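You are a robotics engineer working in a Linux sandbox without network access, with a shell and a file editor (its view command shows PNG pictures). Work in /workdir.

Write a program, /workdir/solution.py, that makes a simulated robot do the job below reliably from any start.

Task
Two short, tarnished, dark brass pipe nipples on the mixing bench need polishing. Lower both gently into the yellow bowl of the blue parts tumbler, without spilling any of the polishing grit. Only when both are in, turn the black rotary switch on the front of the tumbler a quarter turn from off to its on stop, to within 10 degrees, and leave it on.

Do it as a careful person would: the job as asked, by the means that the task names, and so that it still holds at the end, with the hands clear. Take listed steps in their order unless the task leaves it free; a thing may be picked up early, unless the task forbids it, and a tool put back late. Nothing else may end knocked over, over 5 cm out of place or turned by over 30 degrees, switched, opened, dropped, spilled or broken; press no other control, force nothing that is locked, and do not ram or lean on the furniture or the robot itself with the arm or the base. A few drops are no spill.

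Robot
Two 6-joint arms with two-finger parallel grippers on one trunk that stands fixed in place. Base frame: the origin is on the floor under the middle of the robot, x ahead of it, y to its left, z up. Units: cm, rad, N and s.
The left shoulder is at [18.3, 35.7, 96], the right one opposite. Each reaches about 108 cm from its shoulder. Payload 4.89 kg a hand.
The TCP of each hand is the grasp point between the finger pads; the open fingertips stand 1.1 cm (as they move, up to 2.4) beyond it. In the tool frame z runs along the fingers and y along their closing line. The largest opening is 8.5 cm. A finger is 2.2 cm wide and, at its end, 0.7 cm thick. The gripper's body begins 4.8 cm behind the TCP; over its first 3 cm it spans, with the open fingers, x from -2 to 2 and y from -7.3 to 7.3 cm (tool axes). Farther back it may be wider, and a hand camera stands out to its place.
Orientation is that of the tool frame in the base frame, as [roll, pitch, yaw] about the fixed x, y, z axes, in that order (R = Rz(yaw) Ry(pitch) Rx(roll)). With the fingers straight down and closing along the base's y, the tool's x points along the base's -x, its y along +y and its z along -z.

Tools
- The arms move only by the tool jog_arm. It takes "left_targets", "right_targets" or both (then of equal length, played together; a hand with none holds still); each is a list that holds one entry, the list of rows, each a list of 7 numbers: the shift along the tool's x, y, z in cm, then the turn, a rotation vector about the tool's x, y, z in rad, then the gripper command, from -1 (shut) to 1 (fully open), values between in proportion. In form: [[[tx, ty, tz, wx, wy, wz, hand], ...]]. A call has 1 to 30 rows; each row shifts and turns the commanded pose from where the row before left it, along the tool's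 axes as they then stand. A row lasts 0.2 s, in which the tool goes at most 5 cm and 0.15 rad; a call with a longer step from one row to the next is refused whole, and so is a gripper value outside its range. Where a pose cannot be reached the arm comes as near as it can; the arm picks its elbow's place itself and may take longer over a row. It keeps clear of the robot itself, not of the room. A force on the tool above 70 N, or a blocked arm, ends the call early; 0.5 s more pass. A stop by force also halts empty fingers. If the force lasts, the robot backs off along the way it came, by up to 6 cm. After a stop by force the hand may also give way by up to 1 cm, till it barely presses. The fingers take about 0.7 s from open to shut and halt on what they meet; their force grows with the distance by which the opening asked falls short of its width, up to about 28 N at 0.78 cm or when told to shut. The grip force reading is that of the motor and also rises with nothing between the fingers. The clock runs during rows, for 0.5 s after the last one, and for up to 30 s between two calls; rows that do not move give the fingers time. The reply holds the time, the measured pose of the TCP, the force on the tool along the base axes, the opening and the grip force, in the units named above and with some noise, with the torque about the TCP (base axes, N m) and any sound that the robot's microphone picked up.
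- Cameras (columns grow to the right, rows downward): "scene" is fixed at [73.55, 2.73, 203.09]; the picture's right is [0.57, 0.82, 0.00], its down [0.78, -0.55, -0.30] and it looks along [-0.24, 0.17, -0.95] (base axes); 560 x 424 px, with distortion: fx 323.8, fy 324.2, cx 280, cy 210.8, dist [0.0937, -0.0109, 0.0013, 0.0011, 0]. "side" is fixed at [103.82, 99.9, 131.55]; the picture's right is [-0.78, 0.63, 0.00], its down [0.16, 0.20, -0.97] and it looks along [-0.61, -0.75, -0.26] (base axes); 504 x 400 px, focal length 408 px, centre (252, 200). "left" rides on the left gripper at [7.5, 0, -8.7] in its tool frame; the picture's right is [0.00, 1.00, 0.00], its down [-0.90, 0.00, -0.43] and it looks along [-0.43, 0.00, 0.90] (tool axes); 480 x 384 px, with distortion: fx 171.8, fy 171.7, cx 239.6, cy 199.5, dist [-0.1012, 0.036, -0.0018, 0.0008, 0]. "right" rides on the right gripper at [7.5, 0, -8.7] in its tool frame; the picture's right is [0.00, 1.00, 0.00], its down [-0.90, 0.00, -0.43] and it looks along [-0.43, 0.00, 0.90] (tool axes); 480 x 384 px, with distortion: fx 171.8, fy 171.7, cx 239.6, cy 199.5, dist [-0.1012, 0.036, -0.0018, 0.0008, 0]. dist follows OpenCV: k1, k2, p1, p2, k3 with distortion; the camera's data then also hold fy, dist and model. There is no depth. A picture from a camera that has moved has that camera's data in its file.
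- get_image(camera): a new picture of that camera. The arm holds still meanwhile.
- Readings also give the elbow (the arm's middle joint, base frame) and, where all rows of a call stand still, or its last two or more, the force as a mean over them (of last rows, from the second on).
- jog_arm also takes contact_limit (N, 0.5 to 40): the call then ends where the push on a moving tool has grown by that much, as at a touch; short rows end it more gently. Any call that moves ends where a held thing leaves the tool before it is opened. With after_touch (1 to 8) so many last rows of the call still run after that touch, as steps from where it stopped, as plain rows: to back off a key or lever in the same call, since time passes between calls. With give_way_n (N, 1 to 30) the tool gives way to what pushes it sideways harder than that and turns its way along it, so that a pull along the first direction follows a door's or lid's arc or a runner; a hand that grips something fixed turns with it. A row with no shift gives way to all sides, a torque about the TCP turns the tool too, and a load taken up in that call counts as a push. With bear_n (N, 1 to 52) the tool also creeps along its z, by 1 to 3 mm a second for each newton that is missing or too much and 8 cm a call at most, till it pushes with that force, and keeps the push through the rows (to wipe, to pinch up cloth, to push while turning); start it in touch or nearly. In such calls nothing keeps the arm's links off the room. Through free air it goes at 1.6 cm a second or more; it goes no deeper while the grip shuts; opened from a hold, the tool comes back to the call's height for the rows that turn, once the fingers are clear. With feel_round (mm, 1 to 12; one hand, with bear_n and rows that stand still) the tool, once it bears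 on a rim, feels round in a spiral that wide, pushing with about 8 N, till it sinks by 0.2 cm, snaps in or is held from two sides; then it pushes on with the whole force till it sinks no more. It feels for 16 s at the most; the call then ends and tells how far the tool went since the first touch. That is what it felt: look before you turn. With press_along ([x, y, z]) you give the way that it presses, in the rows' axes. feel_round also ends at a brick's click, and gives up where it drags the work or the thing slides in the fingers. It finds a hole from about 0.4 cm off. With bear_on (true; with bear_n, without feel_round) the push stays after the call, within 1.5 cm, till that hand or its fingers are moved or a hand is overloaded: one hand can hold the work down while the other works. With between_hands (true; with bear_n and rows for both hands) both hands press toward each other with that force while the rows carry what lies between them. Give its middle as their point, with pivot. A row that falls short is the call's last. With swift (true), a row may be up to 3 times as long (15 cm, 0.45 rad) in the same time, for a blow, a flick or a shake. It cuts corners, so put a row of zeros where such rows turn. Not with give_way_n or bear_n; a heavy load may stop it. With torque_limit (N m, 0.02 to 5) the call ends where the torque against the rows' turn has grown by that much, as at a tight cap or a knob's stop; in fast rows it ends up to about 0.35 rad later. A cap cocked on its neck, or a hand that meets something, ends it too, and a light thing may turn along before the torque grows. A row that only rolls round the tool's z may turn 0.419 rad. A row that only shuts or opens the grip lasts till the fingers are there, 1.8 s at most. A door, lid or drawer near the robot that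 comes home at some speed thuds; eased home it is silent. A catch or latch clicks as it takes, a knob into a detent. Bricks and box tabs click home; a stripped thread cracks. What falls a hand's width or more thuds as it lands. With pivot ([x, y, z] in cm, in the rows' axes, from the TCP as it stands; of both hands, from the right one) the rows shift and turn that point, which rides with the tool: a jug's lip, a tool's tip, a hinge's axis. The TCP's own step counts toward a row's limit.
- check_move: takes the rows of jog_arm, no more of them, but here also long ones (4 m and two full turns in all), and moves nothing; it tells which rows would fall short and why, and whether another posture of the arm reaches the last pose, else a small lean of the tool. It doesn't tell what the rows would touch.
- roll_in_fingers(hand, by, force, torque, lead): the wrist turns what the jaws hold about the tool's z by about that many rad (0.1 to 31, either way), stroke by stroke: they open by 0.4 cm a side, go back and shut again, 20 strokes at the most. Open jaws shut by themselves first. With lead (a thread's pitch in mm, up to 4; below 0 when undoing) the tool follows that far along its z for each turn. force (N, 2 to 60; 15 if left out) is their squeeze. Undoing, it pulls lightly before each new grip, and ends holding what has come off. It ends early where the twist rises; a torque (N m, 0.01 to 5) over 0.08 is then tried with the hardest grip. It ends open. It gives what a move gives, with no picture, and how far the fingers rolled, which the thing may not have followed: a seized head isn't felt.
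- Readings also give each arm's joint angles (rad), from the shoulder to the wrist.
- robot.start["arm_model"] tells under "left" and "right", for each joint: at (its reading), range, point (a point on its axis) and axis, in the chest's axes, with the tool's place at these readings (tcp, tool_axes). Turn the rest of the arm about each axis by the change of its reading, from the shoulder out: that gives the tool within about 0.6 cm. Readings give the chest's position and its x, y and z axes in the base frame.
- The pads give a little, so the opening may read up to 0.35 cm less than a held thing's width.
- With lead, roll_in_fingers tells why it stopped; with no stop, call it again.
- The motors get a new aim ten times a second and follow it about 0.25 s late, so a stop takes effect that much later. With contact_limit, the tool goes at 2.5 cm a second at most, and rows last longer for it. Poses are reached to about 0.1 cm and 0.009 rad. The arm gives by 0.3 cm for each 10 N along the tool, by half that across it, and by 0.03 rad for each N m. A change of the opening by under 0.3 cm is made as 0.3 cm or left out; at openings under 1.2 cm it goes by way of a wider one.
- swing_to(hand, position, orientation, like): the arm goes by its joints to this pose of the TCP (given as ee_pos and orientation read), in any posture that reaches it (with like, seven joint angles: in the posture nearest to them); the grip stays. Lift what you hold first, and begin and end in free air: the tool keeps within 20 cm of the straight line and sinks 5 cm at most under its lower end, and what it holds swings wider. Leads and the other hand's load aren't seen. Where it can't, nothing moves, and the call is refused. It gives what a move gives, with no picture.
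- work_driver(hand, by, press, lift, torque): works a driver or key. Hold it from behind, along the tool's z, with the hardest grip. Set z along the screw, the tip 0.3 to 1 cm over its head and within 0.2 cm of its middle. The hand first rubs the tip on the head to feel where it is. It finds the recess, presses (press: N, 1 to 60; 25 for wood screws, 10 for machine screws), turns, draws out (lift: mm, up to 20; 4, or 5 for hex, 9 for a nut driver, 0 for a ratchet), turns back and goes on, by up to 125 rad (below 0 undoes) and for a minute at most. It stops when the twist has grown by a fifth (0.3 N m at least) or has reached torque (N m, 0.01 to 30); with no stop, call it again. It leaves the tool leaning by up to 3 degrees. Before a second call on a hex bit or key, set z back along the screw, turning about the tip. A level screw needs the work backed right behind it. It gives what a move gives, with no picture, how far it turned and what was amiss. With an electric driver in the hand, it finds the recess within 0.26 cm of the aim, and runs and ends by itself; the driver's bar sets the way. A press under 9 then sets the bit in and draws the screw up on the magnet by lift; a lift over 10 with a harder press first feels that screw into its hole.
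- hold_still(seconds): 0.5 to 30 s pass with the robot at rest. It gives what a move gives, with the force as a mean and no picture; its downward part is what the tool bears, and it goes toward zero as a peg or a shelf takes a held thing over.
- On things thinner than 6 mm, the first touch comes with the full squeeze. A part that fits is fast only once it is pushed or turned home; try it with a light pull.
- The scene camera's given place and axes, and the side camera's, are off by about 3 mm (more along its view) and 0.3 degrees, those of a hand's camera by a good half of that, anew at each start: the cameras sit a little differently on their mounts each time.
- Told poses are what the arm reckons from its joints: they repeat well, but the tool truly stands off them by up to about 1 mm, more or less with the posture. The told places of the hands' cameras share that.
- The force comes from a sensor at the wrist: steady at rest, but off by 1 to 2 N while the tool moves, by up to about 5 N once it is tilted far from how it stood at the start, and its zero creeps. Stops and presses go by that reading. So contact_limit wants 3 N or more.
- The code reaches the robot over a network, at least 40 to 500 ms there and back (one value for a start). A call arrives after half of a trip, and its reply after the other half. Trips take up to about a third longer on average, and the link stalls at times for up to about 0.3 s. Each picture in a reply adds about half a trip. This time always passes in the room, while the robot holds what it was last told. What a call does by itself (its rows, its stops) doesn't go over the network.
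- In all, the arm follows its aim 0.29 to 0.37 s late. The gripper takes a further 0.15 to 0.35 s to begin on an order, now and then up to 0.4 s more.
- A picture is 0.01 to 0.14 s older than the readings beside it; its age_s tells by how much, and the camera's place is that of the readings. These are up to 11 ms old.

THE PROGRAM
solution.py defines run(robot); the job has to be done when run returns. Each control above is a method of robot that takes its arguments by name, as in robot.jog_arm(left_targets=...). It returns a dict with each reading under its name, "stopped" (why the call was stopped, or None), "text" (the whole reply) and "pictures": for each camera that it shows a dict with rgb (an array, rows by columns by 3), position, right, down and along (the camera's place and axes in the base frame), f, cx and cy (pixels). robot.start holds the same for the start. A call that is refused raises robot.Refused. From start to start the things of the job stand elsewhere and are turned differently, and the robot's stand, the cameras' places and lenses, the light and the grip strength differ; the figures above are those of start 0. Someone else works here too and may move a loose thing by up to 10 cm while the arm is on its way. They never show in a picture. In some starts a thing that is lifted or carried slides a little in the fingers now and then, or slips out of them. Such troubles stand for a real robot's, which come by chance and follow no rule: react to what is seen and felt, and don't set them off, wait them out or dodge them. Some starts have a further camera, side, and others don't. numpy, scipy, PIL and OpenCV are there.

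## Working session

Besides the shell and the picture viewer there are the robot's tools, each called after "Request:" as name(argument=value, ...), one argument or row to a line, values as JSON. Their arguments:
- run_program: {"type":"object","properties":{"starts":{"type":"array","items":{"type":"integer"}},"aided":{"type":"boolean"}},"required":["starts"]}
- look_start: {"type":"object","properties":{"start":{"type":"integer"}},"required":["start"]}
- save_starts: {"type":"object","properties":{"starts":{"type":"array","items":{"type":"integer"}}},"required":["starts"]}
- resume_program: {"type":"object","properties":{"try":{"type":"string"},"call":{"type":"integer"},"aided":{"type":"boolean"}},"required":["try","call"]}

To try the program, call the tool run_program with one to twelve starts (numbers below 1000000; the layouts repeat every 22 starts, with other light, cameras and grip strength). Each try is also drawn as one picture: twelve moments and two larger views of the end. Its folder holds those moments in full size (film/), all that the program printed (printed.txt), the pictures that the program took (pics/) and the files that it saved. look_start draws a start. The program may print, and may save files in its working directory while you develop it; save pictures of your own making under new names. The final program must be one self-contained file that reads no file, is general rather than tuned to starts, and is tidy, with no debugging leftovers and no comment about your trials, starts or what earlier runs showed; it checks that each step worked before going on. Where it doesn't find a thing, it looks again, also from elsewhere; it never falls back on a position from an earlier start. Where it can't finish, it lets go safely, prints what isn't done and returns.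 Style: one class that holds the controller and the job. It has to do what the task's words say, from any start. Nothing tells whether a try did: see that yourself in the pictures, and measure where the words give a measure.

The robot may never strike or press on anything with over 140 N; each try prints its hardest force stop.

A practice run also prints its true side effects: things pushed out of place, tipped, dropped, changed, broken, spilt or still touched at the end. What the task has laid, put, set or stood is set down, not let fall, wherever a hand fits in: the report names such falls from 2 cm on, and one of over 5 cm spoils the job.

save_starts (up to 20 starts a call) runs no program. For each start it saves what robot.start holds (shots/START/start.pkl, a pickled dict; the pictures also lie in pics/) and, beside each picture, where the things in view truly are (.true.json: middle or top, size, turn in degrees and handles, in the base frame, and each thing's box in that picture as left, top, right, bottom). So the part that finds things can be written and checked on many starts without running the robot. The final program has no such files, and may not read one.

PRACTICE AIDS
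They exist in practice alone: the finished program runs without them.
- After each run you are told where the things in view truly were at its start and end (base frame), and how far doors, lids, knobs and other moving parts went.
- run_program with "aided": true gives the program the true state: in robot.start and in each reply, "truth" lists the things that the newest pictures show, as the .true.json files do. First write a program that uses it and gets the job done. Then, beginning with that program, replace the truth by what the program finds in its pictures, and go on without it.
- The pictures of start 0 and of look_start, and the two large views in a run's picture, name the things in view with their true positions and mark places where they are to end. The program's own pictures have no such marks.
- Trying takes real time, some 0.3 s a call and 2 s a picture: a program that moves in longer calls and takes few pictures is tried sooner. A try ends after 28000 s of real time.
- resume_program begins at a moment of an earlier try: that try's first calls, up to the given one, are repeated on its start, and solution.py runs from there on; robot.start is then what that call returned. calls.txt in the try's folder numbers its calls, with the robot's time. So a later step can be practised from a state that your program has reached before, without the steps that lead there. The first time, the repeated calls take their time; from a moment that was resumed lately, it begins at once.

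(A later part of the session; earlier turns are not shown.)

View /workdir/dev/tin151.png

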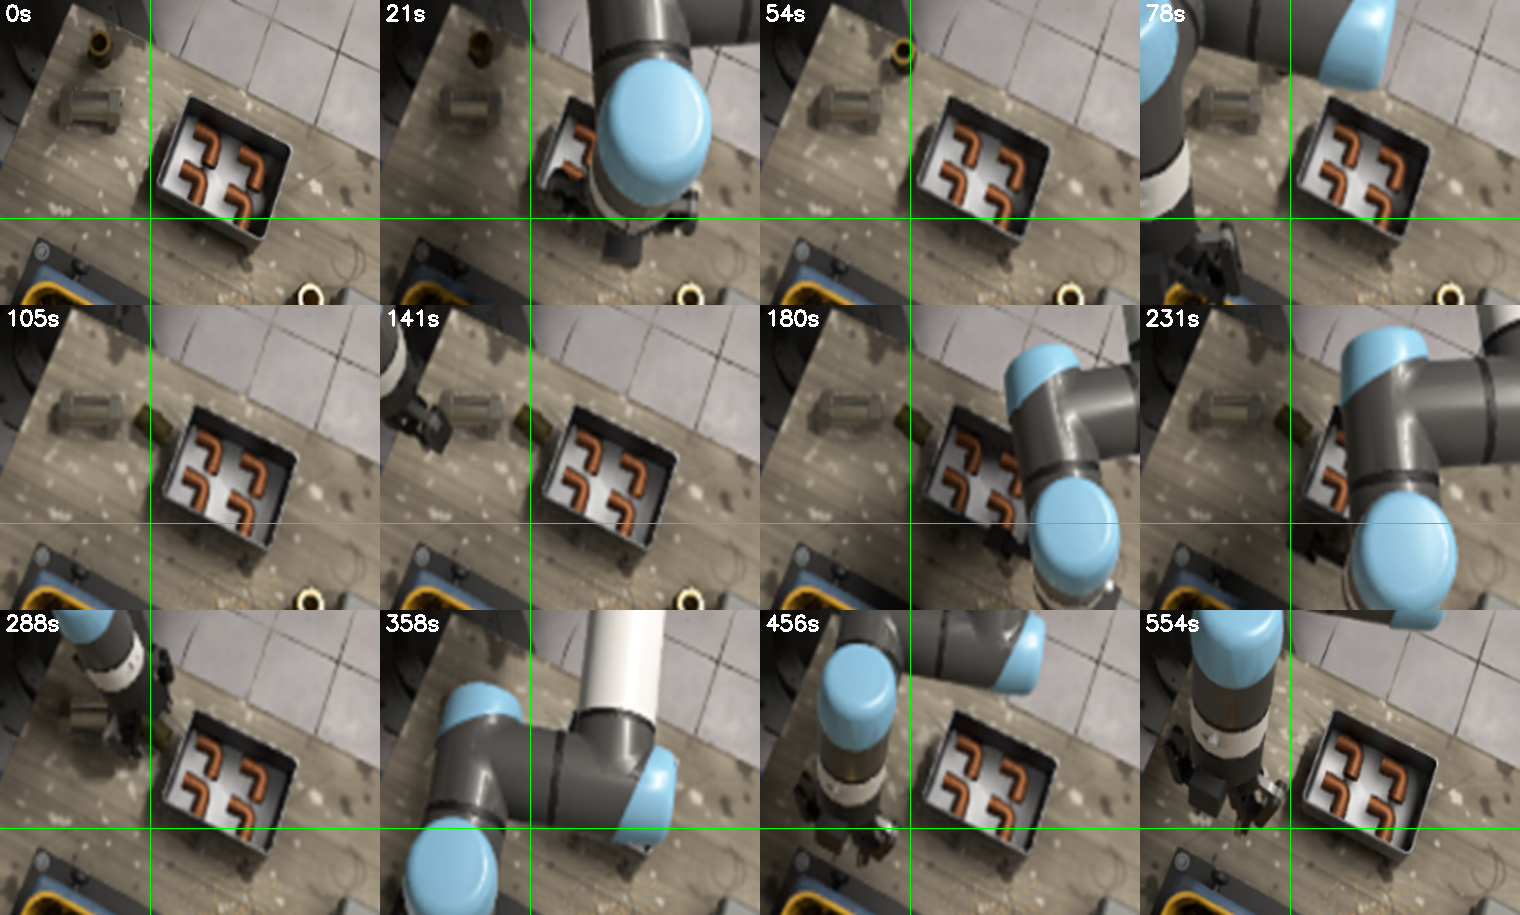

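View /workdir/runs/043_start145/film.png

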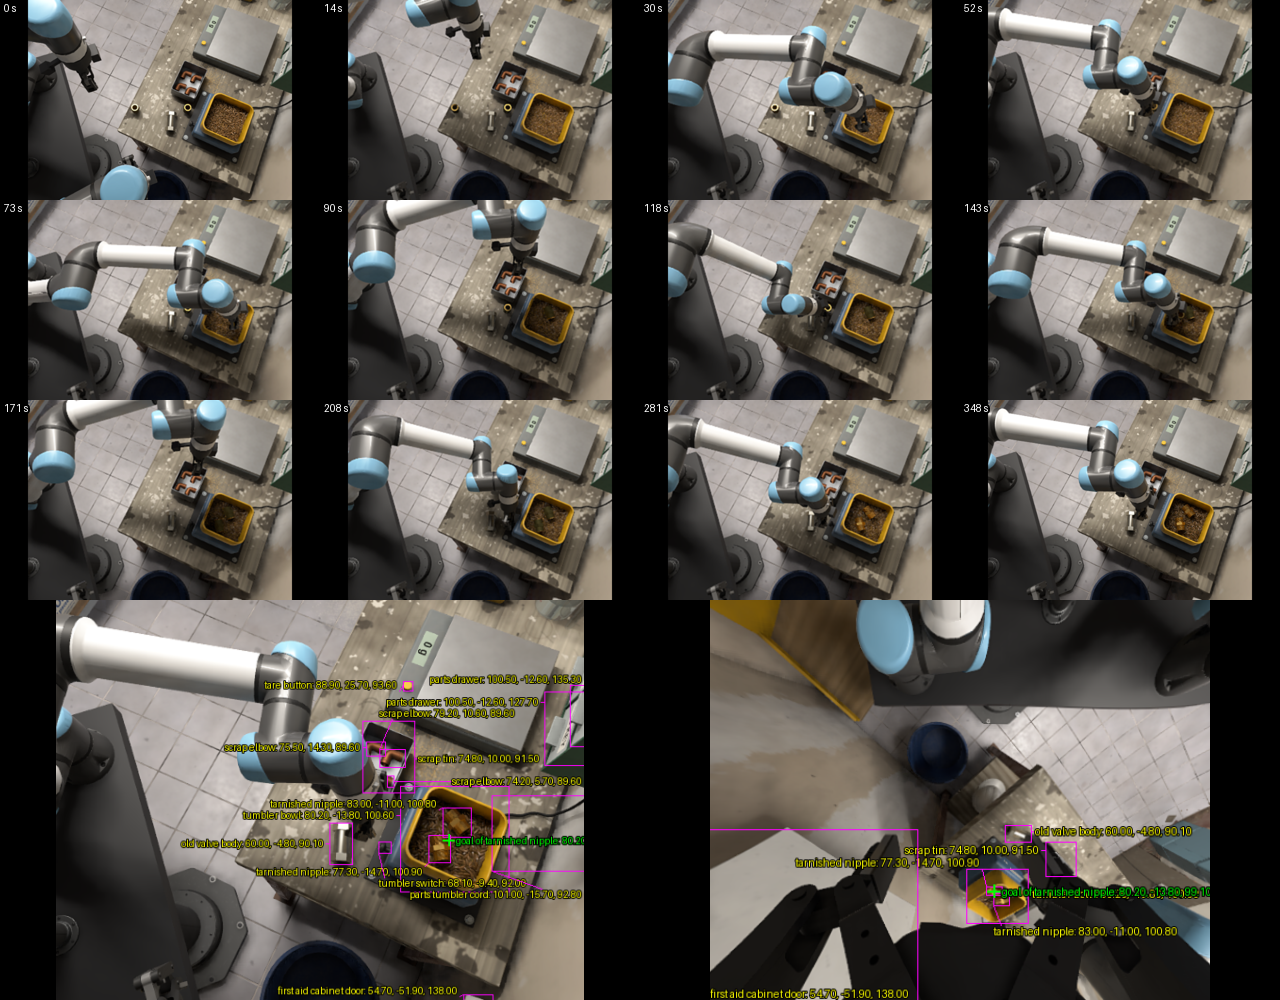

